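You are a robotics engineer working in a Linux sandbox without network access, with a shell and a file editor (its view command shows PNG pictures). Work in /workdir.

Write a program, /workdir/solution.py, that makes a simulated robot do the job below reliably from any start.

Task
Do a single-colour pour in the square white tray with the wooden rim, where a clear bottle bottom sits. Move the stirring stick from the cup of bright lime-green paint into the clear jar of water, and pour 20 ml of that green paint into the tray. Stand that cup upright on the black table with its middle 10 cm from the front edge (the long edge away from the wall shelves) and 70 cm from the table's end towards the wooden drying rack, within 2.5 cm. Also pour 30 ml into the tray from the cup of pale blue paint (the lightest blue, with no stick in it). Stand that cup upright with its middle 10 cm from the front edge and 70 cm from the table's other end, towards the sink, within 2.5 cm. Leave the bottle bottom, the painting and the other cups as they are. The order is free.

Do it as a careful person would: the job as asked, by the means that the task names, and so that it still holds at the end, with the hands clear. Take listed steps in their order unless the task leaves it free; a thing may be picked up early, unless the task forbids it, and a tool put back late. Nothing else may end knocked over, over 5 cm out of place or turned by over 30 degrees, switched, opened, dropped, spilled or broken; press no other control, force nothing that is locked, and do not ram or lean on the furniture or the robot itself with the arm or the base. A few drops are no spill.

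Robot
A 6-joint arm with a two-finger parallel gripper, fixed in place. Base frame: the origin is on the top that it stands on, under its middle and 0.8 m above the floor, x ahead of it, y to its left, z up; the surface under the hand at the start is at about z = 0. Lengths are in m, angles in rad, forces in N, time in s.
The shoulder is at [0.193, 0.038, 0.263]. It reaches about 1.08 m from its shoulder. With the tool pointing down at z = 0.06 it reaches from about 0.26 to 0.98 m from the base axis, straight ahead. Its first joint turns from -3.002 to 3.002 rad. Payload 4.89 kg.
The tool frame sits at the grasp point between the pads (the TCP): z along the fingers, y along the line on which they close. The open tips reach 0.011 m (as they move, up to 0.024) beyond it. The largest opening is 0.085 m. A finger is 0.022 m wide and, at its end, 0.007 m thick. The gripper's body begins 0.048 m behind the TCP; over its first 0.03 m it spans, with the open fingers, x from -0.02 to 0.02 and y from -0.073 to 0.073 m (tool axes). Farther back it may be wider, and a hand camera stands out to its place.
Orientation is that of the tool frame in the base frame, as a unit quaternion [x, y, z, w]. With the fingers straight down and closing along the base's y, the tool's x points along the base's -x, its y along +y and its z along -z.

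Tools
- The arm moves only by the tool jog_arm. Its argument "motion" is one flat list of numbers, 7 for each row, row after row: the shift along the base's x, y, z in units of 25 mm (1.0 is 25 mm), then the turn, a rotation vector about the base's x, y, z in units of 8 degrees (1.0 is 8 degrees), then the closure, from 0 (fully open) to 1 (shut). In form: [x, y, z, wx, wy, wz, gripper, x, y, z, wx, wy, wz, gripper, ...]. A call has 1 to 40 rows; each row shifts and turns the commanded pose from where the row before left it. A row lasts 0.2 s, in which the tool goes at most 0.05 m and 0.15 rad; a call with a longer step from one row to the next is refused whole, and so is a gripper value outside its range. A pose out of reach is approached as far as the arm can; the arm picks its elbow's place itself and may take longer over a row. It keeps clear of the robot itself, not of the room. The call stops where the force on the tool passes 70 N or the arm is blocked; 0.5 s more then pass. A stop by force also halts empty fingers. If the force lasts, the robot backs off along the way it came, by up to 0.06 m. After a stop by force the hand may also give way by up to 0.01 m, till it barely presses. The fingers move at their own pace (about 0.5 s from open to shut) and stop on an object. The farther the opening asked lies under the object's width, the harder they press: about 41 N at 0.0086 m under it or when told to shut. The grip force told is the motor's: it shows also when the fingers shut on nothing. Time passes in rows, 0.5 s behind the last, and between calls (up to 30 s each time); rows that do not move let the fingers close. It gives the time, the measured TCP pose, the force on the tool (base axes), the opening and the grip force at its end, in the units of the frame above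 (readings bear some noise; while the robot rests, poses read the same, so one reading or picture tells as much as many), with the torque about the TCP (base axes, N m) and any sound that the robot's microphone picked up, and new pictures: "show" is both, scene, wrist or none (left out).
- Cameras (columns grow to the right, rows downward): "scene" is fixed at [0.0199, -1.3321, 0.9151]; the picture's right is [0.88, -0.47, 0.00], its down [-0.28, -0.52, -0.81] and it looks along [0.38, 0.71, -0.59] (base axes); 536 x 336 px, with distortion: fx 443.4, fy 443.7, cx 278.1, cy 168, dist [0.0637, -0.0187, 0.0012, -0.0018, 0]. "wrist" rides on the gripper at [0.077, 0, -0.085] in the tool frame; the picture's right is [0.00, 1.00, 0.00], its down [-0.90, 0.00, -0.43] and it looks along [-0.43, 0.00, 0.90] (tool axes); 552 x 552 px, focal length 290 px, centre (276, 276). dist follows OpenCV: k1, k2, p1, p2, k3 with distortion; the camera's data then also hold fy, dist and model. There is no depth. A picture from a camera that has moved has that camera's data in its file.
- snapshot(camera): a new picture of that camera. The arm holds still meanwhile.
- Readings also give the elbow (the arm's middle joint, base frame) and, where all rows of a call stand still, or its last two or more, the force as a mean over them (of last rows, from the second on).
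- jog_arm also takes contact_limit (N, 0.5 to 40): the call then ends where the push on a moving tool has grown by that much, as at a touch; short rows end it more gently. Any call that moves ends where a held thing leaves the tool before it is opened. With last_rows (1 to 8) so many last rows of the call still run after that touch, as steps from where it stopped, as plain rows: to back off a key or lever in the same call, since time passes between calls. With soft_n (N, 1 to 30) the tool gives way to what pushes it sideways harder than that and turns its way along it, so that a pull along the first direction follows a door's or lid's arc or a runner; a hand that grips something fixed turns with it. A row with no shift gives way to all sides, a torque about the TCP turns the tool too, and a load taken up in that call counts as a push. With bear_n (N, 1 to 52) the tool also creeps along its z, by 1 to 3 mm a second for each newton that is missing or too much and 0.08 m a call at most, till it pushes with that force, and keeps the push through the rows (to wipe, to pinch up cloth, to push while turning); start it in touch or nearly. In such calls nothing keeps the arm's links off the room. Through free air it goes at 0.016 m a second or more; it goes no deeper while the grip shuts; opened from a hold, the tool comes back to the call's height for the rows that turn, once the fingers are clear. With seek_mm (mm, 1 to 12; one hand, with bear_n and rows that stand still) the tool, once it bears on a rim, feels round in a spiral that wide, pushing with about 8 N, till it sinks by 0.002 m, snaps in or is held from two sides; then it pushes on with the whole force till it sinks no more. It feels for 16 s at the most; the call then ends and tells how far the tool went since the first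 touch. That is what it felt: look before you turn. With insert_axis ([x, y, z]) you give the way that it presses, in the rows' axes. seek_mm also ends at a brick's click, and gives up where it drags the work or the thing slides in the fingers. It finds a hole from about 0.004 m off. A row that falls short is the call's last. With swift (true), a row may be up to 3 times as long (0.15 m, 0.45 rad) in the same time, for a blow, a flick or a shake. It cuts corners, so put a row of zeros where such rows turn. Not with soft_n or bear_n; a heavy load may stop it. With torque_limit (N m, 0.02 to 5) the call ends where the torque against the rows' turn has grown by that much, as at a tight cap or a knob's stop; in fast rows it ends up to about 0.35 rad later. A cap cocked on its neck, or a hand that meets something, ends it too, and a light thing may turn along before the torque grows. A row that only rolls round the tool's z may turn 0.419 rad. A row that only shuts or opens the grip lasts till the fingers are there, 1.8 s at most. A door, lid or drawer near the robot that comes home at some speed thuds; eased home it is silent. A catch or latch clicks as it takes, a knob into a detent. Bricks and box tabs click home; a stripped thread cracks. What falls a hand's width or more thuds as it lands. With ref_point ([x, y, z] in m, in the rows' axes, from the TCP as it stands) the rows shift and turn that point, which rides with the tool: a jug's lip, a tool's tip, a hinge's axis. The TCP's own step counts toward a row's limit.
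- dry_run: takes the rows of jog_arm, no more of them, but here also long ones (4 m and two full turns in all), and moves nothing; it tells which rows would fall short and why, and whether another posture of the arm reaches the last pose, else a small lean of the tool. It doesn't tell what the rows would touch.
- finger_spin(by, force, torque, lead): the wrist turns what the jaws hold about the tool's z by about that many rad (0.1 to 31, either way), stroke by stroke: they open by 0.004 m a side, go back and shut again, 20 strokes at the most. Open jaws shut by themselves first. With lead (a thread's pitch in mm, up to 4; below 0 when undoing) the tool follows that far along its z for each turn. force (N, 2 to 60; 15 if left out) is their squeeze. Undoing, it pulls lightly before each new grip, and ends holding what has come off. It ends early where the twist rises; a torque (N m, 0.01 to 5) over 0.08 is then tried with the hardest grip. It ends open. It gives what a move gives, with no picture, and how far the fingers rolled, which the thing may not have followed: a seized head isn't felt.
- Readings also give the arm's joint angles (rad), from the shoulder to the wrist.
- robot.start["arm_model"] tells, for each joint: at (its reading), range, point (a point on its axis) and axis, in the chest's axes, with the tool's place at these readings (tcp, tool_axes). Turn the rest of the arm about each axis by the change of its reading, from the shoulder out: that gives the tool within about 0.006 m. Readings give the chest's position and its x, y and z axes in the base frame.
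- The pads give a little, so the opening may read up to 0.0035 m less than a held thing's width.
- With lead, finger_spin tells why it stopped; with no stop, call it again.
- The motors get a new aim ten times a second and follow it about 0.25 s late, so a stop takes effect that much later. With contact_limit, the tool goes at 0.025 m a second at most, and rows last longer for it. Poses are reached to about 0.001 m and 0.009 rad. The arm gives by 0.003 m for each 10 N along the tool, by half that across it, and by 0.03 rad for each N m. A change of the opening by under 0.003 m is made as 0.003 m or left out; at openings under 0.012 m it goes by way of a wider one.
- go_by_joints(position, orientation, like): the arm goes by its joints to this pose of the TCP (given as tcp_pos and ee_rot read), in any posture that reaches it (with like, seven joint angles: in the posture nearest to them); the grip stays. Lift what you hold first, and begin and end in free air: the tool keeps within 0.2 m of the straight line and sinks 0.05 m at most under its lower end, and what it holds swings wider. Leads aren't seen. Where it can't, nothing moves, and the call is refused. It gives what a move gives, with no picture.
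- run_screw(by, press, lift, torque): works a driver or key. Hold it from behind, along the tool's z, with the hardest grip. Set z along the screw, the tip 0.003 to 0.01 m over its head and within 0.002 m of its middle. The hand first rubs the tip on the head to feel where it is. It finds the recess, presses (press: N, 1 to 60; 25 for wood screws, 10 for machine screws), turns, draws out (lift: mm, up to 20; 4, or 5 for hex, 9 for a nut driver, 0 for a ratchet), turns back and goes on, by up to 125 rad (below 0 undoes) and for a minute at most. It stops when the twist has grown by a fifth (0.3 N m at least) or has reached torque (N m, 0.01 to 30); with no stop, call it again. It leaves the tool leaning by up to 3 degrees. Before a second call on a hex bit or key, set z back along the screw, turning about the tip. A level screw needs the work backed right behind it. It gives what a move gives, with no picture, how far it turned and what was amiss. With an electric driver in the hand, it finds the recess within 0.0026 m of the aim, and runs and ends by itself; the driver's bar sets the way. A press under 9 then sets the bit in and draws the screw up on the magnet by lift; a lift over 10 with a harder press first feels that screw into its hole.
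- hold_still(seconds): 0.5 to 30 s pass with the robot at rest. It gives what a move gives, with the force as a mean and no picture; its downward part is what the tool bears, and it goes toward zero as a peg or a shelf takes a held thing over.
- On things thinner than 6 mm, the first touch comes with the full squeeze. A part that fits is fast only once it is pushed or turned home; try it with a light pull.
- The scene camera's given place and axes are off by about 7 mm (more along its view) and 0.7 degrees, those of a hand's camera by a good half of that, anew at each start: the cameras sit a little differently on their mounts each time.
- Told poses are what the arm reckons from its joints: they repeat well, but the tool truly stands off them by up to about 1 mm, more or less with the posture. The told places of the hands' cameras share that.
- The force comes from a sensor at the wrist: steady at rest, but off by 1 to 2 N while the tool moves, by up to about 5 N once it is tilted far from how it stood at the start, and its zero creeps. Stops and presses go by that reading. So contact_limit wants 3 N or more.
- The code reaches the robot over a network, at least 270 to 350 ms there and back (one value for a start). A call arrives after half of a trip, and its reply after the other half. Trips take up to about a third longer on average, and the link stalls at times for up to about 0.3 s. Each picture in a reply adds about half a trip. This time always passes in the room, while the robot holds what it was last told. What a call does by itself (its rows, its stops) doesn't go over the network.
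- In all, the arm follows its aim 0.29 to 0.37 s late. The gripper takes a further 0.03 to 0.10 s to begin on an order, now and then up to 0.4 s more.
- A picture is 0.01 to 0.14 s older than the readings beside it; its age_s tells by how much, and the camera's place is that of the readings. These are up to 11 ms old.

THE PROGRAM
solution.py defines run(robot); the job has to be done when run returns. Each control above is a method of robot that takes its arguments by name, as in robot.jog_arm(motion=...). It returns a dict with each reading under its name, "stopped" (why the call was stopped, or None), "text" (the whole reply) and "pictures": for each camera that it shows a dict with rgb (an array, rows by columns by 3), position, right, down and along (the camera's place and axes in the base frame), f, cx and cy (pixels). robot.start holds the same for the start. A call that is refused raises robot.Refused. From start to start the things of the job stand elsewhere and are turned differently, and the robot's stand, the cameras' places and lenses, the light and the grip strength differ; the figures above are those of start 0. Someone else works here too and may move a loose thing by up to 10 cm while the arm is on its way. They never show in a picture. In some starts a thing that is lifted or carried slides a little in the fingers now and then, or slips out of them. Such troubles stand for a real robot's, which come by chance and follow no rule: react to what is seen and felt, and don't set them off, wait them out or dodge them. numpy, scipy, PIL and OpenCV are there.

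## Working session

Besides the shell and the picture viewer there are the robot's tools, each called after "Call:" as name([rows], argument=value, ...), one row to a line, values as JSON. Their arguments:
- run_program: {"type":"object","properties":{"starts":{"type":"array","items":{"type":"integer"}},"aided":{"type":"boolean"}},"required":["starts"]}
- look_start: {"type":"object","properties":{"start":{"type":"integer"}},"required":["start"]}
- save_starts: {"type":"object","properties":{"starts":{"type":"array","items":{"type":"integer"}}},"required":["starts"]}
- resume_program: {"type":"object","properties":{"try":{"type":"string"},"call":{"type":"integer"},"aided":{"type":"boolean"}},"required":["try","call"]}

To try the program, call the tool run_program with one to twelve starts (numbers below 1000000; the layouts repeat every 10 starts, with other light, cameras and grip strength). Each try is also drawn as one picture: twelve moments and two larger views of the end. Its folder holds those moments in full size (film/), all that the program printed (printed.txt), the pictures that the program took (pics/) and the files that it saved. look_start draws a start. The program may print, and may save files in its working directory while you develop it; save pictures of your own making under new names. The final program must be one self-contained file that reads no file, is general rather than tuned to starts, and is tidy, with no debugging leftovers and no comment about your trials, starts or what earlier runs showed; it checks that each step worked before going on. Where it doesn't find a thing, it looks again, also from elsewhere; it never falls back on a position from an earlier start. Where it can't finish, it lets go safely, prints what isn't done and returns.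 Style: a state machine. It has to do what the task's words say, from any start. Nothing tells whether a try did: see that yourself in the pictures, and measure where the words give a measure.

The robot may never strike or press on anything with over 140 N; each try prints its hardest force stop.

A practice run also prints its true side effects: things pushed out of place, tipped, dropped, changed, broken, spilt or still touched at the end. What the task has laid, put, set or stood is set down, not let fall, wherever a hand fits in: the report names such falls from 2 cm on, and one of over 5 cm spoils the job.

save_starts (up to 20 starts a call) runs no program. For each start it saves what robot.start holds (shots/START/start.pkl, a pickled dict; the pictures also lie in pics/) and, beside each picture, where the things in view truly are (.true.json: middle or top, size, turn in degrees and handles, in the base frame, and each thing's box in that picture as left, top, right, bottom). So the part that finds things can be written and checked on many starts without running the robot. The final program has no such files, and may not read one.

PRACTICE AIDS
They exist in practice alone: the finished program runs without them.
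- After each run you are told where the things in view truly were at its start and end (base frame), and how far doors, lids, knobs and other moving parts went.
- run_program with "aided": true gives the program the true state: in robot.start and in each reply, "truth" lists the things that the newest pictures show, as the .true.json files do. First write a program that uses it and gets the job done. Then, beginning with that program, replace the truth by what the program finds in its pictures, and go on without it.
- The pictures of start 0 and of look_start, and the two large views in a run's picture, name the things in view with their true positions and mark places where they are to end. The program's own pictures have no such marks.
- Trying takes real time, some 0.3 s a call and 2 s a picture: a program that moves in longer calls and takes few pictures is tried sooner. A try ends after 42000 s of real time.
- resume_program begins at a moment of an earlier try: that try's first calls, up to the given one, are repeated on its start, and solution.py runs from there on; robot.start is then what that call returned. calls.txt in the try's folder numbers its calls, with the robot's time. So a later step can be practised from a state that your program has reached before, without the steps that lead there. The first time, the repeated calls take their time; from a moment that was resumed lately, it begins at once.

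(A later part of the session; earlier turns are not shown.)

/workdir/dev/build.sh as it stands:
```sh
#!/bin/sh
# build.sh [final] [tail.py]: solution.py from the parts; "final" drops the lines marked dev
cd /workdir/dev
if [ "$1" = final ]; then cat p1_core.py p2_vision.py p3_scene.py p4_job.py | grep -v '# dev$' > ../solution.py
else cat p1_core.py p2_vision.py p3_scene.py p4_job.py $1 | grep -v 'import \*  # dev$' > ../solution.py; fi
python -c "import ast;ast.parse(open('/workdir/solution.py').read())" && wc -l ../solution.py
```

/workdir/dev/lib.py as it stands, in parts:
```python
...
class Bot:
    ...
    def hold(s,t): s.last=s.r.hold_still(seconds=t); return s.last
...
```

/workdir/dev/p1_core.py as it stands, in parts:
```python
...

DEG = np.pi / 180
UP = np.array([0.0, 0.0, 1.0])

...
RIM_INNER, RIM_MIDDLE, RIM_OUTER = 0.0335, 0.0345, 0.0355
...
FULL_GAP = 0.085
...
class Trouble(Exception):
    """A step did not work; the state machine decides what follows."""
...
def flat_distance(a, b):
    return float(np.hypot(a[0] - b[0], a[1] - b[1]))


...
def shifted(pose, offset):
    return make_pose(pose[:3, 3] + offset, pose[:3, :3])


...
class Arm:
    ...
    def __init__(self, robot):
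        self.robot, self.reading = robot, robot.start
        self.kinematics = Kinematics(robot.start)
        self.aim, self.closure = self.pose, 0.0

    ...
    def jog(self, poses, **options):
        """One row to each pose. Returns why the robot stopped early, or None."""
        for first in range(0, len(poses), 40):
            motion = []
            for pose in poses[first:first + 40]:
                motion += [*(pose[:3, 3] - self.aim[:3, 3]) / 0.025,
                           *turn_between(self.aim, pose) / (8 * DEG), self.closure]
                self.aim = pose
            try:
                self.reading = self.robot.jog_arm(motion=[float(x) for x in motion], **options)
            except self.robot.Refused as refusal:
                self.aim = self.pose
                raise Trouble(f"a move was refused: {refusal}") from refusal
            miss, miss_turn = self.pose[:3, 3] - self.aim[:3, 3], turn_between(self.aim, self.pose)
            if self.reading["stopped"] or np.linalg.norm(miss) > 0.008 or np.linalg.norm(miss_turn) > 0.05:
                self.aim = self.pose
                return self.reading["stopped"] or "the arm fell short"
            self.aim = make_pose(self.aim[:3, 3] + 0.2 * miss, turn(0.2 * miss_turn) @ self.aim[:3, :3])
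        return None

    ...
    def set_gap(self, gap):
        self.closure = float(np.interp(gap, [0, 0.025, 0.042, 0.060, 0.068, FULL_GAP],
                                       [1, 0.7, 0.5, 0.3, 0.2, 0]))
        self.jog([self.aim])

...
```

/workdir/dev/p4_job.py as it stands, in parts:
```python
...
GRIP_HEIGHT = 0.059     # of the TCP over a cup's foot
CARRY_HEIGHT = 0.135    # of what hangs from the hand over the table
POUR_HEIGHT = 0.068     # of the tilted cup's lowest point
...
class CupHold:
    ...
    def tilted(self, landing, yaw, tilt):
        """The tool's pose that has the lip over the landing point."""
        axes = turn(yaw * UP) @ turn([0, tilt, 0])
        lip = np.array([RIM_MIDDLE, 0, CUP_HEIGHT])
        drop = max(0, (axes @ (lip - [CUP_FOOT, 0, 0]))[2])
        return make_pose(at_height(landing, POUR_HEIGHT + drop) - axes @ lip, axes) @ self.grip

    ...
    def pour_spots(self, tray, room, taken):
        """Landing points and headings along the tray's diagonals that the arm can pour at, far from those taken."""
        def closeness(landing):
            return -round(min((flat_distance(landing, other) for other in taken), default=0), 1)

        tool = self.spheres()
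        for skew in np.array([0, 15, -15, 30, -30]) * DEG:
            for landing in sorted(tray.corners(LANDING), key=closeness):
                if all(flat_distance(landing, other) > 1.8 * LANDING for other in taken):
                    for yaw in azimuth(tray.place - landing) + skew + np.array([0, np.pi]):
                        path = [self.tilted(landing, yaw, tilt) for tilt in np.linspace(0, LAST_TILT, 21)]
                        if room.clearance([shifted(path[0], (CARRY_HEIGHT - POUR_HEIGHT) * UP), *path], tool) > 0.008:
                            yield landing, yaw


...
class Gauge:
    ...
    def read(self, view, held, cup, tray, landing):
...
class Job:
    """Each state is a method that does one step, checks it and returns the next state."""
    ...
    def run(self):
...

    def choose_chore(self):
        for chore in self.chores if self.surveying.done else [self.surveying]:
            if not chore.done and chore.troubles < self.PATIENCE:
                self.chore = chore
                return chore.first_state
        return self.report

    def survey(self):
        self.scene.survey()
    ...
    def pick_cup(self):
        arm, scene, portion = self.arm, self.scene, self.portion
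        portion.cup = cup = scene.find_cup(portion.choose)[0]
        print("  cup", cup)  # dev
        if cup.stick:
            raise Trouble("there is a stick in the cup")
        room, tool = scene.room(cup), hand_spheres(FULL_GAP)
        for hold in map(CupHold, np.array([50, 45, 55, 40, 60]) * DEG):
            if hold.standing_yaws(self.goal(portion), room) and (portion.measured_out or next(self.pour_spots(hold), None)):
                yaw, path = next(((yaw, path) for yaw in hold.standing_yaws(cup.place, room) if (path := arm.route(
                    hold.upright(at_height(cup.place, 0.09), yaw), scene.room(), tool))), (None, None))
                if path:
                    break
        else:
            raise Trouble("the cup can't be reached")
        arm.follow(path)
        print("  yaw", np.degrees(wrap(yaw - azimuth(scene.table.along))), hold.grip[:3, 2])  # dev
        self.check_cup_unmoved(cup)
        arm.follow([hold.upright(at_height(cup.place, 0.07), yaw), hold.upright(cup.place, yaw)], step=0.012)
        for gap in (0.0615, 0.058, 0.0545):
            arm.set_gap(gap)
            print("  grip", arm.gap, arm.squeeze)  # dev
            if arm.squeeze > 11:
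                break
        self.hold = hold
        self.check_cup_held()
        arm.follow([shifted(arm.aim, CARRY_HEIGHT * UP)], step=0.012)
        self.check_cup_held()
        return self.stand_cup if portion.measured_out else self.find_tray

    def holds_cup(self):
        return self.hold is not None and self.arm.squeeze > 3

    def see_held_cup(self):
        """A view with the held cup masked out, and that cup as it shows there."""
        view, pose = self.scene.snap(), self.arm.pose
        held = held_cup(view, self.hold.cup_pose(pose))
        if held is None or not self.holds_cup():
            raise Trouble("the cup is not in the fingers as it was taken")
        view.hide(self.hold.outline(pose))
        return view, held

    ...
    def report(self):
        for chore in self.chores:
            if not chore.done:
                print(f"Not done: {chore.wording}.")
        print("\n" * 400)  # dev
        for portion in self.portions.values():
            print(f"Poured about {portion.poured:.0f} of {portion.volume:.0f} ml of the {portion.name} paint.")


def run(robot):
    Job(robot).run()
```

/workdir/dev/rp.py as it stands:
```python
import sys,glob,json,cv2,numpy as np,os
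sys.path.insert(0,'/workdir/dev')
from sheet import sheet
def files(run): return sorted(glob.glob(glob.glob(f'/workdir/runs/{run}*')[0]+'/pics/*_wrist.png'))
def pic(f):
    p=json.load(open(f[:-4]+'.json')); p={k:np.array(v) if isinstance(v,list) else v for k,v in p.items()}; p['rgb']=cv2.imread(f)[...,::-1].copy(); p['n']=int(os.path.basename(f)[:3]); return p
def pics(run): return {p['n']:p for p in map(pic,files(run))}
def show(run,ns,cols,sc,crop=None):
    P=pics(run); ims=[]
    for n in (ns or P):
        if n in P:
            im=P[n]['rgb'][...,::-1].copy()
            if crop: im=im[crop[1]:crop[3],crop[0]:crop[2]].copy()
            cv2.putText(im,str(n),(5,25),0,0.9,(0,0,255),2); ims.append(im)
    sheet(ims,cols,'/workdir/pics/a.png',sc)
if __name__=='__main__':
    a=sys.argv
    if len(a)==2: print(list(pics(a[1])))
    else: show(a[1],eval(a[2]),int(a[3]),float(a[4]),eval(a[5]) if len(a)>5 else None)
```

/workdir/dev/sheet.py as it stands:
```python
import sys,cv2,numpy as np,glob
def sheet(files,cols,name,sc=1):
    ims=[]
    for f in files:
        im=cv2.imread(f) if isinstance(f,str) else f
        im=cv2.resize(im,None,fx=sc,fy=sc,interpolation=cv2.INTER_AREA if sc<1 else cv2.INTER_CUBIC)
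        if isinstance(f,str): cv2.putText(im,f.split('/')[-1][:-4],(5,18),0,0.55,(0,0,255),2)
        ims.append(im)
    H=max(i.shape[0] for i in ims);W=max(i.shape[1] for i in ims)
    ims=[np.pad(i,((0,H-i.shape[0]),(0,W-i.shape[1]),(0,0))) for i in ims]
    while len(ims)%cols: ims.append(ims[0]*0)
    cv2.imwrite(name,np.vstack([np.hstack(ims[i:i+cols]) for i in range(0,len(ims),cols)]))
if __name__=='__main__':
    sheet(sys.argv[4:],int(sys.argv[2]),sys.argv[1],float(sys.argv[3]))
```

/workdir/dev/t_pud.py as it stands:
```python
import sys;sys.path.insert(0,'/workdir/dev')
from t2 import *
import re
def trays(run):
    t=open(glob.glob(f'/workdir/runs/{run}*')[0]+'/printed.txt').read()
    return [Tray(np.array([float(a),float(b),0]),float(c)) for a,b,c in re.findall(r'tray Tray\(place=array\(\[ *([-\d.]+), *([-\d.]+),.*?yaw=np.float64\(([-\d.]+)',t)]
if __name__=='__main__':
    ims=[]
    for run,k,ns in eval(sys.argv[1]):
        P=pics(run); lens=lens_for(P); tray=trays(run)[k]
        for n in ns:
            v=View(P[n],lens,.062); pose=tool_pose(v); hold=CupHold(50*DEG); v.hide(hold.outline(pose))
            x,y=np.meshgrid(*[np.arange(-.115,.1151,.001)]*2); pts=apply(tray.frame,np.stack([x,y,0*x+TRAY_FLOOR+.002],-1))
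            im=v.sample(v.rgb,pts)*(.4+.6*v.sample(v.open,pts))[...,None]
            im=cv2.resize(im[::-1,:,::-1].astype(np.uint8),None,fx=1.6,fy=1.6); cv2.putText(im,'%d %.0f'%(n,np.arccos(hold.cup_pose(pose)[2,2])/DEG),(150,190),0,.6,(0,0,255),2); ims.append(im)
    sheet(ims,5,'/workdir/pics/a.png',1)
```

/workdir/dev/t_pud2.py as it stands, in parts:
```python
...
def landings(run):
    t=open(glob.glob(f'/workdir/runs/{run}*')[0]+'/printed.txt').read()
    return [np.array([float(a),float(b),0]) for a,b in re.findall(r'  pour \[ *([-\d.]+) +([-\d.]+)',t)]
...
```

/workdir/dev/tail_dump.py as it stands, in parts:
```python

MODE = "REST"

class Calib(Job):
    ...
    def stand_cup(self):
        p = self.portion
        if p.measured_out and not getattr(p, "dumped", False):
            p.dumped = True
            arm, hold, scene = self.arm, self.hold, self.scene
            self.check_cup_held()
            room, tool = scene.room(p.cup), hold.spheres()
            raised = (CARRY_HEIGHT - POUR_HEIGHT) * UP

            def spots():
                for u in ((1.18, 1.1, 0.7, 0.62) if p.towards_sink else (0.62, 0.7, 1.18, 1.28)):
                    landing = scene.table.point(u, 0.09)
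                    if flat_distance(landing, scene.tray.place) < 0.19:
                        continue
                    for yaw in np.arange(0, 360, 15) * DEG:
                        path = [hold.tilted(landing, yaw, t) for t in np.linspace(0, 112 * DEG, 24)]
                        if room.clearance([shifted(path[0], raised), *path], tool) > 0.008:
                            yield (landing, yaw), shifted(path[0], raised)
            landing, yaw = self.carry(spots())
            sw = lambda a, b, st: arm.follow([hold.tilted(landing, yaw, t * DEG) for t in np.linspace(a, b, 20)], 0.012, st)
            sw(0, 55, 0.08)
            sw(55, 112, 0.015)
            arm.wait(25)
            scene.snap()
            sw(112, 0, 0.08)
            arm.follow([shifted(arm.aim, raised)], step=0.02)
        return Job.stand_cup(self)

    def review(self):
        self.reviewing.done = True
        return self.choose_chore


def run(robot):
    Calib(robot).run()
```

```bash
cd /workdir; python - <<'EOF'
p='dev/p1_core.py'; s=open(p).read()
s=s.replace('''DEG = np.pi / 180
''','''import builtins  # dev
print = lambda *a, **k: builtins.print(*a, **k, file=open("log.txt", "a"))  # dev
DEG = np.pi / 180
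''',1)
open(p,'w').write(s)
p='dev/p4_job.py'; s=open(p).read()
s=s.replace('''        print("\\n" * 400)  # dev
''','')
s=s.replace('''        for gap in (0.0615, 0.058, 0.0545):
            arm.set_gap(gap)
            print("  grip", arm.gap, arm.squeeze)  # dev
            if arm.squeeze > 11:
                break
        self.hold = hold
''','''        arm.set_gap(2 * RIM_INNER - 0.0055)
        self.tighten()
        self.hold = hold
''')
s=s.replace('''    def holds_cup(self):''','''    def tighten(self):
        """Closes the fingers by small steps till they hold the thin cup firmly."""
        for _ in range(3):
            if self.arm.squeeze < FIRM_GRIP:
                self.arm.set_gap(self.arm.asked_gap - 0.0032)
                print("  grip", self.arm.asked_gap, self.arm.gap, self.arm.squeeze)  # dev

    def holds_cup(self):''')
s=s.replace('''            raise Trouble("the cup is not in the fingers as it was taken")
''','''            raise Trouble("the cup is not in the fingers as it was taken")
        self.tighten()
''')
s=s.replace('''CARRY_HEIGHT = 0.135 ''','''FIRM_GRIP = 11.0        # N on a cup
CARRY_HEIGHT = 0.135 ''')
open(p,'w').write(s)
p='dev/p1_core.py'; s=open(p).read()
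s=s.replace("self.aim, self.closure = self.pose, 0.0","self.aim, self.asked_gap = self.pose, FULL_GAP")
s=s.replace('''        for first in range(0, len(poses), 40):
            motion = []''','''        closure = np.interp(self.asked_gap, [0, 0.025, 0.042, 0.060, 0.068, FULL_GAP], [1, 0.7, 0.5, 0.3, 0.2, 0])
        for first in range(0, len(poses), 40):
            motion = []''')
s=s.replace("(8 * DEG), self.closure]","(8 * DEG), closure]")
s=s.replace('''        self.closure = float(np.interp(gap, [0, 0.025, 0.042, 0.060, 0.068, FULL_GAP],
                                       [1, 0.7, 0.5, 0.3, 0.2, 0]))
''','''        self.asked_gap = gap
''')
open(p,'w').write(s)
p='dev/tail_dump.py'; s=open(p).read()
s=s.replace("path = [hold.tilted(landing, yaw, t) for t in np.linspace(0, 112 * DEG, 24)]","path = [shifted(hold.tilted(landing, yaw, t), 0.02 * UP) for t in np.linspace(0, 112 * DEG, 24)]")
s=s.replace("*path], tool) > 0.008","*path], tool, 0.005) > 0.004").replace("[hold.tilted(landing, yaw, t * DEG) for","[shifted(hold.tilted(landing, yaw, t * DEG), 0.02 * UP) for")
s=s.replace("    Calib(robot).run()","    Calib(robot).run()\n    builtins.print([l for l in open('log.txt') if ': ' in l or 'thin' in l or 'Poured' in l][-8:])")
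open(p,'w').write(s)
EOF
sed -i "s#/printed.txt#/log.txt#" dev/t_pud.py dev/t_pud2.py; for r in runs/016* runs/011*; do cp $r/printed.txt $r/log.txt; done
dev/build.sh tail_dump.py; sed -i 's/^MODE = "REST"/MODE = "ALL"/' solution.py
```

```text
1808 ../solution.py
```

Call:
run_program(starts=[1,2], aided=true)

```text
start 1: the program ran to its end; ended at 339 s after 97 calls; force stops 0; side effects: spilled 42 ml or g; something was spilt; picture: runs/018_start1/film.png
truly, at the start (base frame, m): green stirring stick middle [0.569, -0.086, 0.053], turned -60.0 degrees; rinse water jar middle [0.453, -0.34, 0.05], turned 50.0 degrees; green paint cup middle [0.563, -0.076, 0.04], turned -45.0 degrees; lipped pouring panel middle [0.552, -0.509, 0.011], turned -45.0 degrees; painting table middle [0.778, -0.283, -0.4], turned -45.0 degrees; pale blue paint cup middle [0.924, -0.451, 0.04], turned -45.0 degrees; painted bottle bottom middle [0.662, 0.003, 0.023], turned -28.0 degrees; wet painting middle [0.747, -0.242, 0.015], turned -43.0 degrees; turquoise stirring stick middle [0.381, 0.017, 0.053], turned 58.0 degrees; turquoise paint cup middle [0.375, 0.007, 0.04], turned -45.0 degrees; navy stirring stick middle [0.326, 0.128, 0.053], turned 105.0 degrees; navy paint cup middle [0.329, 0.117, 0.04], turned -45.0 degrees
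truly, at the end (base frame, m): green stirring stick middle [0.455, -0.342, 0.05], turned -90.0 degrees; rinse water jar middle [0.453, -0.34, 0.05], turned 50.0 degrees; green paint cup middle [0.316, -0.39, 0.04], turned 39.0 degrees; lipped pouring panel middle [0.552, -0.509, 0.011], turned -45.0 degrees; painting table middle [0.778, -0.283, -0.4], turned -45.0 degrees; pale blue paint cup middle [0.672, -0.748, 0.04], turned -83.0 degrees; aqua paint cup middle [0.9, -0.623, 0.04], turned -45.0 degrees; spare bottle bottom middle [0.551, -0.508, 0.029], turned -45.0 degrees
['Poured about 0 of 20 ml of the green paint.\n', 'Poured about 0 of 30 ml of the pale blue paint.\n']

start 2: the program ran to its end; ended at 327 s after 97 calls; force stops 0; side effects: spilled 33 ml or g; something was spilt; picture: runs/018_start2/film.png
truly, at the start (base frame, m): green stirring stick middle [0.569, -0.086, 0.053], turned -60.0 degrees; rinse water jar middle [0.47, -0.32, 0.05], turned -154.0 degrees; green paint cup middle [0.563, -0.076, 0.04], turned -45.0 degrees; lipped pouring panel middle [0.552, -0.509, 0.011], turned -45.0 degrees; painting table middle [0.778, -0.283, -0.4], turned -45.0 degrees; pale blue paint cup middle [0.924, -0.451, 0.04], turned -45.0 degrees; turquoise stirring stick middle [0.381, 0.017, 0.053], turned 58.0 degrees
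truly, at the end (base frame, m): green stirring stick middle [0.471, -0.322, 0.05], turned -76.0 degrees; rinse water jar middle [0.47, -0.32, 0.05], turned -154.0 degrees; green paint cup middle [0.316, -0.395, 0.04], turned -105.0 degrees; lipped pouring panel middle [0.552, -0.509, 0.011], turned -45.0 degrees; painting table middle [0.778, -0.283, -0.4], turned -45.0 degrees; pale blue paint cup middle [0.675, -0.747, 0.04], turned -81.0 degrees; painting spatula middle [0.82, -0.493, 0.01], turned -124.0 degrees; aqua stirring stick middle [0.905, -0.634, 0.053], turned -62.0 degrees; aqua paint cup middle [0.9, -0.623, 0.04], turned -45.0 degrees; spare bottle bottom middle [0.551, -0.508, 0.029], turned -45.0 degrees; blue paint cup middle [0.911, -0.54, 0.04], turned -45.0 degrees; blue stirring stick middle [0.928, -0.533, 0.056], turned 10.0 degrees; teal stirring stick middle [1.006, -0.517, 0.053], turned -32.0 degrees; teal paint cup middle [0.996, -0.51, 0.04], turned -45.0 degrees
['Poured about 0 of 20 ml of the green paint.\n', 'Poured about 0 of 30 ml of the pale blue paint.\n']
```

```bash
cd /workdir; python dev/rp.py 018_start1; python dev/rp.py 018_start2; grep -A12 "find_tray" runs/018_start2/log.txt | cut -c1-150
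```

```text
[0, 2, 5, 7, 10, 12, 16, 18, 21, 23, 26, 28, 31, 39, 49, 51, 54, 56, 59, 63, 66, 67, 76, 81, 88, 90, 92, 95, 99, 101, 102, 111, 115, 122]
[0, 2, 5, 7, 10, 12, 16, 18, 21, 23, 26, 28, 31, 39, 49, 51, 54, 56, 59, 63, 66, 67, 76, 81, 88, 90, 92, 94, 99, 101, 102, 111, 115, 122]
[146] find_tray
[146] stand_cup
  held cup 0.0616 12.7 [0. 0. 0.] 0.7
  held cup 0.0616 12.7 [2.2 0.6 2.8] 0.69
  set down True [ 0.2 -0.3  1.7]
[222] check_cup
  stands [-0.3 -2.7  0. ] [ 0.31710776 -0.39212069  0.        ]
[222] choose_chore
[222] pick_cup
  cup Cup(place=array([ 0.92403618, -0.45225473,  0.        ]), hue=197.81954956054688, saturation=0.3815106749534607, whiteness=240.595458984375, sti
  yaw -22.51297865896207 [ 0.64278761  0.         -0.76604444]
  cup again [-0.2  0.6  0. ]
  grip 0.058300000000000005 0.0628 18.4
--
[246] find_tray
[246] stand_cup
  held cup 0.0628 17.2 [0. 0. 0.] 0.56
  held cup 0.0628 16.3 [-0.2  0.4 -0.4] 0.6
  set down True [-0.1  0.5 -0.3]
[326] check_cup
  stands [0.9 1.2 0. ] [ 0.6738148  -0.74866616  0.        ]
[326] choose_chore
[326] review
[326] choose_chore
[326] report
Poured about 0 of 20 ml of the green paint.
Poured about 0 of 30 ml of the pale blue paint.
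```

View /workdir/runs/018_start2/film.png

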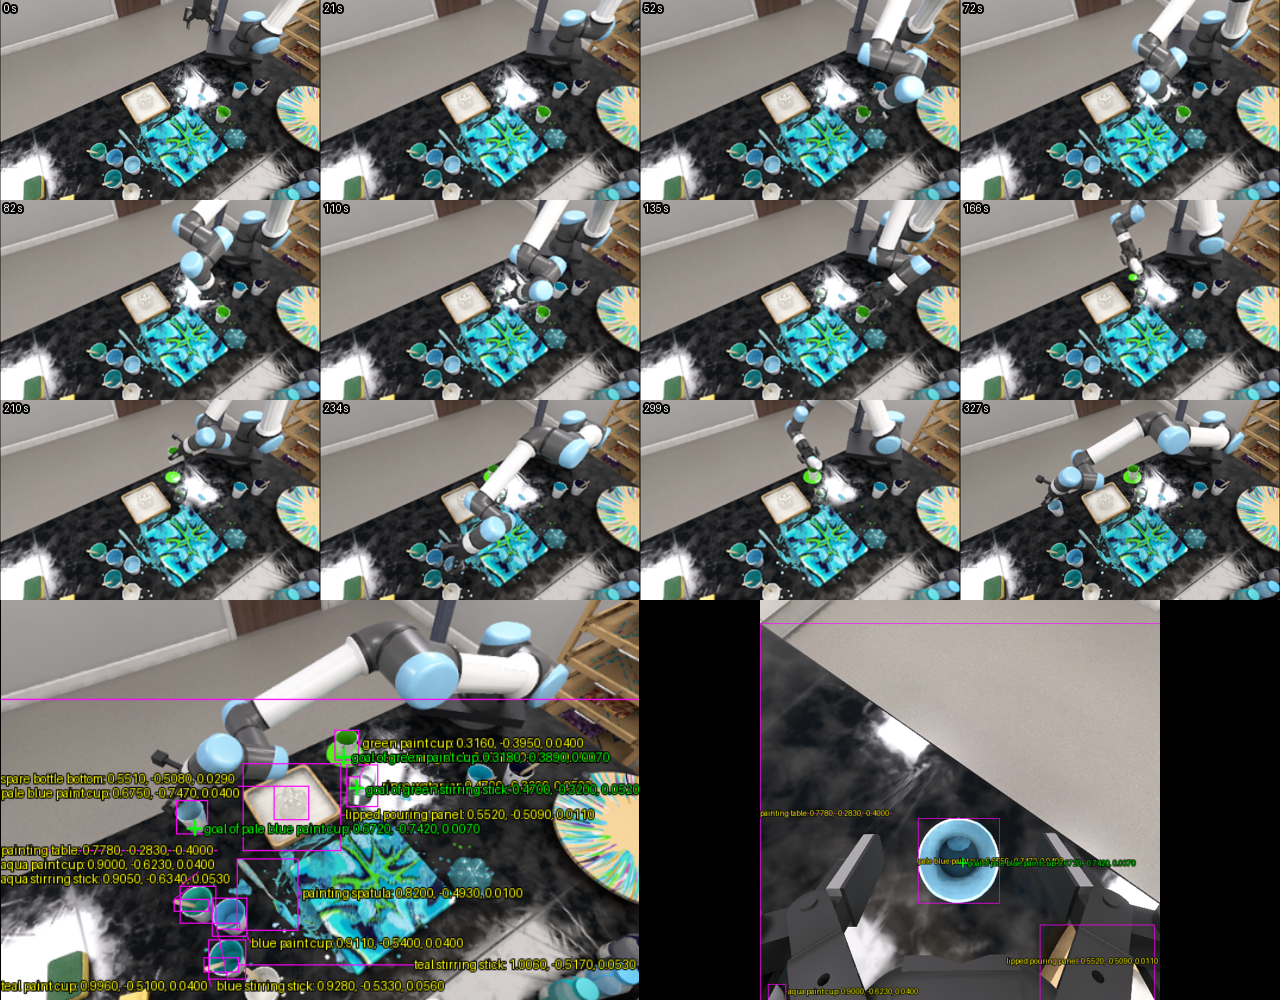

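```bash
cd /workdir; python - <<'EOF'
p='dev/tail_dump.py'; s=open(p).read()
s=s.replace('MODE = "REST"','MODE = "REST"\nWHICH = "green"')
s=s.replace('if p.measured_out and not getattr(p, "dumped", False):','if p.measured_out and not getattr(p, "dumped", False) and p.name in WHICH:')
s=s.replace("for u in ((1.18, 1.1, 0.7, 0.62) if p.towards_sink else (0.62, 0.7, 1.18, 1.28)):","for u in (0.6, 0.55, 0.5, 0.7, 1.18, 1.28, 1.35):")
s=s.replace("if flat_distance(landing, scene.tray.place) < 0.19:","if flat_distance(landing, scene.tray.place) < 0.19 or any(flat_distance(landing, c.place) < 0.09 for c in scene.cups if c is not p.cup):")
s=s.replace('''    def review(self):''','''    def choose_chore(self):
        if MODE == "ALL":
            for chore, p in self.portions.items():
                if p.name not in WHICH:
                    chore.done = True
        return Job.choose_chore(self)

    def review(self):''')
s=s.replace("builtins.print([l for l in open('log.txt') if ': ' in l or 'thin' in l or 'Poured' in l][-8:])","builtins.print(*[l[:70] for l in open('log.txt') if ': ' in l][-5:])")
open(p,'w').write(s)
EOF
dev/build.sh tail_dump.py
```

```text
1816 ../solution.py
```

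Call:
run_program(starts=[0,1,2,3,4,5,6,7,8,9,11,12], aided=true)

```text
start 0: the program ran to its end; ended at 403 s after 237 calls; force stops 0; side effects: none; picture: runs/019_start0/film.png
truly, at the start (base frame, m): rinse water jar middle [0.401, -0.364, 0.05], turned 84.0 degrees; green paint cup middle [0.563, -0.146, 0.04], turned -45.0 degrees; lipped pouring panel middle [0.552, -0.58, 0.011], turned -45.0 degrees; painting table middle [0.778, -0.353, -0.4], turned -45.0 degrees; pale blue paint cup middle [0.924, -0.522, 0.04], turned -45.0 degrees; spare bottle bottom middle [0.551, -0.579, 0.029], turned -45.0 degrees
truly, at the end (base frame, m): rinse water jar middle [0.401, -0.364, 0.05], turned 84.0 degrees; green paint cup middle [0.315, -0.459, 0.04], turned -88.0 degrees; lipped pouring panel middle [0.552, -0.58, 0.011], turned -45.0 degrees; painting table middle [0.778, -0.353, -0.4], turned -45.0 degrees; pale blue paint cup middle [0.675, -0.818, 0.04], turned 0.0 degrees; painting spatula middle [0.82, -0.563, 0.01], turned -124.0 degrees; aqua stirring stick middle [0.905, -0.704, 0.053], turned -62.0 degrees; aqua paint cup middle [0.9, -0.694, 0.04], turned -45.0 degrees; spare bottle bottom middle [0.551, -0.579, 0.029], turned -45.0 degrees; blue paint cup middle [0.911, -0.61, 0.04], turned -45.0 degrees; blue stirring stick middle [0.928, -0.603, 0.056], turned 10.0 degrees; teal stirring stick middle [1.006, -0.588, 0.053], turned -32.0 degrees; teal paint cup middle [0.996, -0.581, 0.04], turned -45.0 degrees
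stand_cup: there is no way to carry the cup

start 1: the program ran to its end; ended at 513 s after 257 calls; force stops 0; side effects: spilled 20 ml or g; something was spilt; picture: runs/019_start1/film.png
truly, at the start (base frame, m): green stirring stick middle [0.569, -0.086, 0.053], turned -60.0 degrees; rinse water jar middle [0.453, -0.34, 0.05], turned 50.0 degrees; green paint cup middle [0.563, -0.076, 0.04], turned -45.0 degrees; lipped pouring panel middle [0.552, -0.509, 0.011], turned -45.0 degrees; painting table middle [0.778, -0.283, -0.4], turned -45.0 degrees; pale blue paint cup middle [0.924, -0.451, 0.04], turned -45.0 degrees; painted bottle bottom middle [0.662, 0.003, 0.023], turned -28.0 degrees; wet painting middle [0.747, -0.242, 0.015], turned -43.0 degrees; turquoise stirring stick middle [0.381, 0.017, 0.053], turned 58.0 degrees; turquoise paint cup middle [0.375, 0.007, 0.04], turned -45.0 degrees; navy stirring stick middle [0.326, 0.128, 0.053], turned 105.0 degrees; navy paint cup middle [0.329, 0.117, 0.04], turned -45.0 degrees
truly, at the end (base frame, m): green stirring stick middle [0.456, -0.342, 0.05], turned -85.0 degrees; rinse water jar middle [0.453, -0.34, 0.05], turned 50.0 degrees; green paint cup middle [0.315, -0.39, 0.04], turned 38.0 degrees; lipped pouring panel middle [0.552, -0.509, 0.011], turned -45.0 degrees; painting table middle [0.778, -0.283, -0.4], turned -45.0 degrees; pale blue paint cup middle [0.671, -0.748, 0.04], turned -83.0 degrees; aqua paint cup middle [0.9, -0.623, 0.04], turned -45.0 degrees; spare bottle bottom middle [0.551, -0.508, 0.029], turned -45.0 degrees

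start 2: the program crashed; ended at 512 s after 298 calls; force stops 0; side effects: cup pale blue tipped; spilled 12 ml or g; cup pale blue is still touched; something was spilt; picture: runs/019_start2/film.png
truly, at the start (base frame, m): green stirring stick middle [0.569, -0.086, 0.053], turned -60.0 degrees; rinse water jar middle [0.47, -0.32, 0.05], turned -154.0 degrees; green paint cup middle [0.563, -0.076, 0.04], turned -45.0 degrees; lipped pouring panel middle [0.552, -0.509, 0.011], turned -45.0 degrees; painting table middle [0.778, -0.283, -0.4], turned -45.0 degrees; pale blue paint cup middle [0.924, -0.451, 0.04], turned -45.0 degrees; turquoise stirring stick middle [0.381, 0.017, 0.053], turned 58.0 degrees
truly, at the end (base frame, m): green stirring stick middle [0.473, -0.322, 0.05], turned -83.0 degrees; rinse water jar middle [0.47, -0.32, 0.05], turned -154.0 degrees; green paint cup middle [0.316, -0.394, 0.04], turned -105.0 degrees; lipped pouring panel middle [0.552, -0.509, 0.011], turned -45.0 degrees; painting table middle [0.778, -0.283, -0.4], turned -45.0 degrees; pale blue paint cup middle [0.607, -0.528, 0.1], turned 121.0 degrees; spare bottle bottom middle [0.551, -0.508, 0.029], turned -45.0 degrees; painting spatula middle [0.82, -0.493, 0.01], turned -124.0 degrees; blue paint cup middle [0.911, -0.54, 0.04], turned -45.0 degrees; aqua paint cup middle [0.9, -0.623, 0.04], turned -45.0 degrees; aqua stirring stick middle [0.905, -0.634, 0.053], turned -62.0 degrees; blue stirring stick middle [0.928, -0.533, 0.056], turned 10.0 degrees; wet painting middle [0.747, -0.242, 0.015], turned -43.0 degrees; teal paint cup middle [0.996, -0.51, 0.04], turned -45.0 degrees; teal stirring stick middle [1.006, -0.517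, 0.053], turned -32.0 degrees; white stirring stick middle [1.02, -0.434, 0.057], turned -120.0 degrees
Traceback (most recent call last):
  File "solution.py", line 1815, in run
    Calib(robot).run()
    ~~~~~~~~~~~~~~~~^^
  File "solution.py", line 1422, in run
    state = state()
  File "solution.py", line 1657, in pour
    poured = measure()
  File "solution.py", line 1642, in measure
    return gauge.read(*self.see_held_cup(), portion.cup, scene.tray, landing)
           ~~~~~~~~~~^^^^^^^^^^^^^^^^^^^^^^^^^^^^^^^^^^^^^^^^^^^^^^^^^^^^^^^^
  File "solution.py", line 1360, in read
    self.lean = np.clip((self.lean + lean) / 2, -4 * DEG, 4 * DEG)
                         ~~~~~~~~~~^~~~~~
TypeError: unsupported operand type(s) for +: 'float' and 'NoneType'

start 3: the program ran to its end; ended at 471 s after 250 calls; force stops 0; side effects: spilled 11 ml or g; something was spilt; picture: runs/019_start3/film.png
truly, at the start (base frame, m): green stirring stick middle [0.569, -0.086, 0.053], turned -60.0 degrees; rinse water jar middle [0.448, -0.213, 0.05], turned -17.0 degrees; green paint cup middle [0.563, -0.076, 0.04], turned -45.0 degrees; lipped pouring panel middle [0.552, -0.509, 0.011], turned -45.0 degrees; painting table middle [0.778, -0.283, -0.4], turned -45.0 degrees; pale blue paint cup middle [0.924, -0.451, 0.04], turned -45.0 degrees; painted bottle bottom middle [0.662, 0.003, 0.023], turned -28.0 degrees; turquoise stirring stick middle [0.381, 0.017, 0.053], turned 58.0 degrees; turquoise paint cup middle [0.375, 0.007, 0.04], turned -45.0 degrees; wet painting middle [0.747, -0.242, 0.015], turned -43.0 degrees
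truly, at the end (base frame, m): rinse water jar middle [0.448, -0.213, 0.05], turned -17.0 degrees; green paint cup middle [0.317, -0.39, 0.04], turned -106.0 degrees; lipped pouring panel middle [0.552, -0.509, 0.011], turned -45.0 degrees; painting table middle [0.778, -0.283, -0.4], turned -45.0 degrees; pale blue paint cup middle [0.67, -0.743, 0.04], turned -82.0 degrees; painting spatula middle [0.82, -0.493, 0.01], turned -124.0 degrees; aqua stirring stick middle [0.905, -0.634, 0.053], turned -62.0 degrees; aqua paint cup middle [0.9, -0.623, 0.04], turned -45.0 degrees; spare bottle bottom middle [0.551, -0.508, 0.029], turned -45.0 degrees; teal stirring stick middle [1.006, -0.517, 0.053], turned -32.0 degrees; teal paint cup middle [0.996, -0.51, 0.04], turned -45.0 degrees

start 4: the program ran to its end; ended at 545 s after 287 calls; force stops 0; side effects: spilled 23 ml or g; something was spilt; picture: runs/019_start4/film.png
truly, at the start (base frame, m): green stirring stick middle [0.534, -0.121, 0.053], turned -60.0 degrees; rinse water jar middle [0.404, -0.234, 0.05], turned -74.0 degrees; green paint cup middle [0.528, -0.111, 0.04], turned -45.0 degrees; lipped pouring panel middle [0.516, -0.544, 0.011], turned -45.0 degrees; painting table middle [0.742, -0.318, -0.4], turned -45.0 degrees; pale blue paint cup middle [0.889, -0.487, 0.04], turned -45.0 degrees; spare bottle bottom middle [0.515, -0.543, 0.029], turned -45.0 degrees; wet painting middle [0.712, -0.278, 0.015], turned -43.0 degrees; turquoise stirring stick middle [0.346, -0.019, 0.053], turned 58.0 degrees; turquoise paint cup middle [0.339, -0.028, 0.04], turned -45.0 degrees; painted bottle bottom middle [0.627, -0.032, 0.023], turned -28.0 degrees
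truly, at the end (base frame, m): rinse water jar middle [0.404, -0.234, 0.05], turned -74.0 degrees; green paint cup middle [0.281, -0.428, 0.04], turned -105.0 degrees; lipped pouring panel middle [0.516, -0.544, 0.011], turned -45.0 degrees; painting table middle [0.742, -0.318, -0.4], turned -45.0 degrees; pale blue paint cup middle [0.635, -0.781, 0.04], turned 15.0 degrees; painting spatula middle [0.784, -0.528, 0.01], turned -124.0 degrees; aqua stirring stick middle [0.869, -0.669, 0.053], turned -62.0 degrees; aqua paint cup middle [0.864, -0.659, 0.04], turned -45.0 degrees; blue paint cup middle [0.876, -0.575, 0.04], turned -45.0 degrees; blue stirring stick middle [0.892, -0.568, 0.056], turned 10.0 degrees; teal stirring stick middle [0.97, -0.553, 0.053], turned -32.0 degrees; teal paint cup middle [0.961, -0.546, 0.04], turned -45.0 degrees
pick_stick: a move ended early: stopped in row 8: the held thing left

start 5: the program ran to its end; ended at 494 s after 250 calls; force stops 0; side effects: spilled 17 ml or g; something was spilt; picture: runs/019_start5/film.png
truly, at the start (base frame, m): green stirring stick middle [0.569, -0.086, 0.053], turned -60.0 degrees; rinse water jar middle [0.462, -0.184, 0.05], turned 110.0 degrees; green paint cup middle [0.563, -0.076, 0.04], turned -45.0 degrees; lipped pouring panel middle [0.552, -0.509, 0.011], turned -45.0 degrees; painting table middle [0.778, -0.283, -0.4], turned -45.0 degrees; pale blue paint cup middle [0.924, -0.452, 0.04], turned -45.0 degrees
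truly, at the end (base frame, m): green stirring stick middle [0.461, -0.187, 0.05], turned -59.0 degrees; rinse water jar middle [0.462, -0.184, 0.05], turned 110.0 degrees; green paint cup middle [0.316, -0.394, 0.04], turned -104.0 degrees; lipped pouring panel middle [0.552, -0.509, 0.011], turned -45.0 degrees; painting table middle [0.778, -0.283, -0.4], turned -45.0 degrees; pale blue paint cup middle [0.668, -0.742, 0.04], turned -82.0 degrees; painting spatula middle [0.82, -0.493, 0.01], turned -124.0 degrees; aqua stirring stick middle [0.905, -0.634, 0.053], turned -62.0 degrees; aqua paint cup middle [0.9, -0.624, 0.04], turned -45.0 degrees; spare bottle bottom middle [0.55, -0.508, 0.029], turned -45.0 degrees; blue paint cup middle [0.911, -0.54, 0.04], turned -45.0 degrees; blue stirring stick middle [0.928, -0.533, 0.056], turned 10.0 degrees; teal stirring stick middle [1.006, -0.518, 0.053], turned -32.0 degrees; teal paint cup middle [0.996, -0.511, 0.04], turned -45.0 degrees

start 6: the program ran to its end; ended at 473 s after 252 calls; force stops 0; side effects: spilled 16 ml or g; something was spilt; picture: runs/019_start6/film.png
truly, at the start (base frame, m): green stirring stick middle [0.569, -0.086, 0.053], turned -60.0 degrees; rinse water jar middle [0.4, -0.159, 0.05], turned -66.0 degrees; green paint cup middle [0.563, -0.076, 0.04], turned -45.0 degrees; lipped pouring panel middle [0.552, -0.509, 0.011], turned -45.0 degrees; painting table middle [0.778, -0.283, -0.4], turned -45.0 degrees; pale blue paint cup middle [0.924, -0.451, 0.04], turned -45.0 degrees; turquoise stirring stick middle [0.381, 0.017, 0.053], turned 58.0 degrees; turquoise paint cup middle [0.375, 0.007, 0.04], turned -45.0 degrees; painted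 bottle bottom middle [0.662, 0.003, 0.023], turned -28.0 degrees; wet painting middle [0.747, -0.242, 0.015], turned -43.0 degrees
truly, at the end (base frame, m): rinse water jar middle [0.4, -0.159, 0.05], turned -66.0 degrees; green paint cup middle [0.317, -0.39, 0.04], turned -105.0 degrees; lipped pouring panel middle [0.552, -0.509, 0.011], turned -45.0 degrees; painting table middle [0.778, -0.283, -0.4], turned -45.0 degrees; pale blue paint cup middle [0.668, -0.742, 0.04], turned -83.0 degrees; painting spatula middle [0.82, -0.493, 0.01], turned -124.0 degrees; aqua stirring stick middle [0.905, -0.634, 0.053], turned -62.0 degrees; aqua paint cup middle [0.9, -0.623, 0.04], turned -45.0 degrees; spare bottle bottom middle [0.551, -0.508, 0.029], turned -45.0 degrees; blue paint cup middle [0.911, -0.54, 0.04], turned -45.0 degrees; blue stirring stick middle [0.928, -0.533, 0.056], turned 10.0 degrees; teal stirring stick middle [1.006, -0.517, 0.053], turned -32.0 degrees; teal paint cup middle [0.996, -0.51, 0.04], turned -45.0 degrees

start 7: the program ran to its end; ended at 512 s after 268 calls; force stops 0; side effects: spilled 17 ml or g; something was spilt; picture: runs/019_start7/film.png
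truly, at the start (base frame, m): green stirring stick middle [0.569, -0.086, 0.053], turned -60.0 degrees; rinse water jar middle [0.403, -0.171, 0.05], turned -50.0 degrees; green paint cup middle [0.563, -0.076, 0.04], turned -45.0 degrees; lipped pouring panel middle [0.552, -0.509, 0.011], turned -45.0 degrees; painting table middle [0.778, -0.283, -0.4], turned -45.0 degrees; pale blue paint cup middle [0.924, -0.451, 0.04], turned -45.0 degrees; turquoise stirring stick middle [0.381, 0.017, 0.053], turned 58.0 degrees; turquoise paint cup middle [0.375, 0.007, 0.04], turned -45.0 degrees; navy stirring stick middle [0.326, 0.128, 0.053], turned 105.0 degrees
truly, at the end (base frame, m): rinse water jar middle [0.403, -0.171, 0.05], turned -50.0 degrees; green paint cup middle [0.311, -0.402, 0.04], turned -105.0 degrees; lipped pouring panel middle [0.552, -0.509, 0.011], turned -45.0 degrees; painting table middle [0.778, -0.283, -0.4], turned -45.0 degrees; pale blue paint cup middle [0.672, -0.743, 0.04], turned -82.0 degrees; painting spatula middle [0.82, -0.493, 0.01], turned -124.0 degrees; aqua paint cup middle [0.9, -0.623, 0.04], turned -45.0 degrees; spare bottle bottom middle [0.551, -0.508, 0.029], turned -45.0 degrees; teal stirring stick middle [1.006, -0.517, 0.053], turned -32.0 degrees; teal paint cup middle [0.996, -0.51, 0.04], turned -45.0 degrees

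start 8: the program ran to its end; ended at 483 s after 250 calls; force stops 0; side effects: spilled 21 ml or g; something was spilt; picture: runs/019_start8/film.png
truly, at the start (base frame, m): green stirring stick middle [0.569, -0.086, 0.053], turned -60.0 degrees; rinse water jar middle [0.379, -0.203, 0.05], turned 3.0 degrees; green paint cup middle [0.563, -0.076, 0.04], turned -45.0 degrees; lipped pouring panel middle [0.552, -0.509, 0.011], turned -45.0 degrees; painting table middle [0.778, -0.283, -0.4], turned -45.0 degrees; pale blue paint cup middle [0.924, -0.451, 0.04], turned -45.0 degrees
truly, at the end (base frame, m): green paint cup middle [0.318, -0.388, 0.04], turned -105.0 degrees; lipped pouring panel middle [0.552, -0.509, 0.011], turned -45.0 degrees; painting table middle [0.778, -0.283, -0.4], turned -45.0 degrees; pale blue paint cup middle [0.669, -0.746, 0.04], turned -83.0 degrees; painting spatula middle [0.82, -0.493, 0.01], turned -124.0 degrees; aqua stirring stick middle [0.905, -0.634, 0.053], turned -62.0 degrees; aqua paint cup middle [0.9, -0.623, 0.04], turned -45.0 degrees; spare bottle bottom middle [0.551, -0.508, 0.029], turned -45.0 degrees; blue paint cup middle [0.911, -0.54, 0.04], turned -45.0 degrees; blue stirring stick middle [0.928, -0.533, 0.056], turned 10.0 degrees; teal stirring stick middle [1.006, -0.517, 0.053], turned -32.0 degrees; teal paint cup middle [0.996, -0.51, 0.04], turned -45.0 degrees

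start 9: the program ran to its end; ended at 523 s after 298 calls; force stops 0; side effects: spilled 23 ml or g; something was spilt; picture: runs/019_start9/film.png
truly, at the start (base frame, m): green stirring stick middle [0.937, -0.342, 0.053], turned 165.0 degrees; rinse water jar middle [1.001, -0.171, 0.05], turned 104.0 degrees; green paint cup middle [0.948, -0.345, 0.04], turned -180.0 degrees; lipped pouring panel middle [0.65, -0.03, 0.011], turned -180.0 degrees; painting table middle [0.65, -0.35, -0.4], turned -180.0 degrees; pale blue paint cup middle [0.427, -0.334, 0.04], turned -180.0 degrees; spare bottle bottom middle [0.651, -0.03, 0.029], turned -180.0 degrees; painting spatula middle [0.472, -0.231, 0.01], turned 101.0 degrees; blue stirring stick middle [0.367, -0.279, 0.056], turned -125.0 degrees; aqua stirring stick middle [0.312, -0.191, 0.053], turned 163.0 degrees; blue paint cup middle [0.374, -0.262, 0.04], turned -180.0 degrees; aqua paint cup middle [0.323, -0.195, 0.04], turned 180.0 degrees
truly, at the end (base frame, m): green stirring stick middle [0.999, -0.171, 0.05], turned 152.0 degrees; rinse water jar middle [1.001, -0.171, 0.05], turned 104.0 degrees; green paint cup middle [0.906, 0.054, 0.04], turned -155.0 degrees; lipped pouring panel middle [0.65, -0.03, 0.011], turned 180.0 degrees; painting table middle [0.65, -0.35, -0.4], turned -180.0 degrees; pale blue paint cup middle [0.4, 0.053, 0.04], turned 121.0 degrees; painting spatula middle [0.472, -0.231, 0.01], turned 101.0 degrees; aqua stirring stick middle [0.312, -0.191, 0.053], turned 163.0 degrees; aqua paint cup middle [0.323, -0.195, 0.04], turned 180.0 degrees; spare bottle bottom middle [0.652, -0.03, 0.029], turned -180.0 degrees; blue paint cup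 middle [0.374, -0.262, 0.04], turned -180.0 degrees; blue stirring stick middle [0.367, -0.279, 0.056], turned -125.0 degrees; teal stirring stick middle [0.323, -0.345, 0.053], turned -167.0 degrees; teal paint cup middle [0.334, -0.343, 0.04], turned 180.0 degrees
truly, parts that move: torch igniter slides from 0 (shut) to 5 (open) mm: -0 at the start, -0 to -0 on the way, -0 at the end; torch gas knob turns from 0 (shut) to 90 (open) degrees: 0 at the start, 0 to 0 on the way, 0 at the end

start 11: the program ran to its end; ended at 483 s after 256 calls; force stops 0; side effects: spilled 23 ml or g; something was spilt; picture: runs/019_start11/film.png
truly, at the start (base frame, m): green stirring stick middle [0.569, -0.086, 0.053], turned -60.0 degrees; rinse water jar middle [0.453, -0.34, 0.05], turned 50.0 degrees; green paint cup middle [0.563, -0.076, 0.04], turned -45.0 degrees; lipped pouring panel middle [0.552, -0.509, 0.011], turned -45.0 degrees; painting table middle [0.778, -0.283, -0.4], turned -45.0 degrees; pale blue paint cup middle [0.924, -0.451, 0.04], turned -45.0 degrees; painted bottle bottom middle [0.662, 0.003, 0.023], turned -28.0 degrees; wet painting middle [0.747, -0.242, 0.015], turned -43.0 degrees; turquoise stirring stick middle [0.381, 0.017, 0.053], turned 58.0 degrees; turquoise paint cup middle [0.375, 0.007, 0.04], turned -45.0 degrees
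truly, at the end (base frame, m): green stirring stick middle [0.455, -0.342, 0.05], turned -83.0 degrees; rinse water jar middle [0.453, -0.34, 0.05], turned 50.0 degrees; green paint cup middle [0.316, -0.39, 0.04], turned 38.0 degrees; lipped pouring panel middle [0.552, -0.509, 0.011], turned -45.0 degrees; painting table middle [0.778, -0.283, -0.4], turned -45.0 degrees; pale blue paint cup middle [0.674, -0.747, 0.04], turned -82.0 degrees; painting spatula middle [0.82, -0.493, 0.01], turned -124.0 degrees; aqua paint cup middle [0.9, -0.623, 0.04], turned -45.0 degrees; spare bottle bottom middle [0.551, -0.508, 0.029], turned -45.0 degrees; blue paint cup middle [0.911, -0.54, 0.04], turned -45.0 degrees

start 12: the program ran to its end; ended at 463 s after 247 calls; force stops 0; side effects: spilled 20 ml or g; something was spilt; picture: runs/019_start12/film.png
truly, at the start (base frame, m): rinse water jar middle [0.47, -0.32, 0.05], turned -154.0 degrees; green paint cup middle [0.563, -0.076, 0.04], turned -45.0 degrees; lipped pouring panel middle [0.552, -0.509, 0.011], turned -45.0 degrees; painting table middle [0.778, -0.283, -0.4], turned -45.0 degrees; pale blue paint cup middle [0.924, -0.452, 0.04], turned -45.0 degrees
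truly, at the end (base frame, m): green stirring stick middle [0.473, -0.322, 0.05], turned -81.0 degrees; rinse water jar middle [0.47, -0.32, 0.05], turned -154.0 degrees; green paint cup middle [0.316, -0.392, 0.04], turned -105.0 degrees; lipped pouring panel middle [0.552, -0.509, 0.011], turned -45.0 degrees; painting table middle [0.778, -0.283, -0.4], turned -45.0 degrees; pale blue paint cup middle [0.673, -0.747, 0.04], turned -76.0 degrees; painting spatula middle [0.82, -0.493, 0.01], turned -124.0 degrees; aqua stirring stick middle [0.905, -0.634, 0.053], turned -62.0 degrees; aqua paint cup middle [0.9, -0.624, 0.04], turned -45.0 degrees; spare bottle bottom middle [0.55, -0.508, 0.029], turned -45.0 degrees; blue paint cup middle [0.911, -0.54, 0.04], turned -45.0 degrees; blue stirring stick middle [0.928, -0.533, 0.056], turned 10.0 degrees; teal stirring stick middle [1.006, -0.518, 0.053], turned -32.0 degrees; teal paint cup middle [0.996, -0.511, 0.04], turned -45.0 degrees
```

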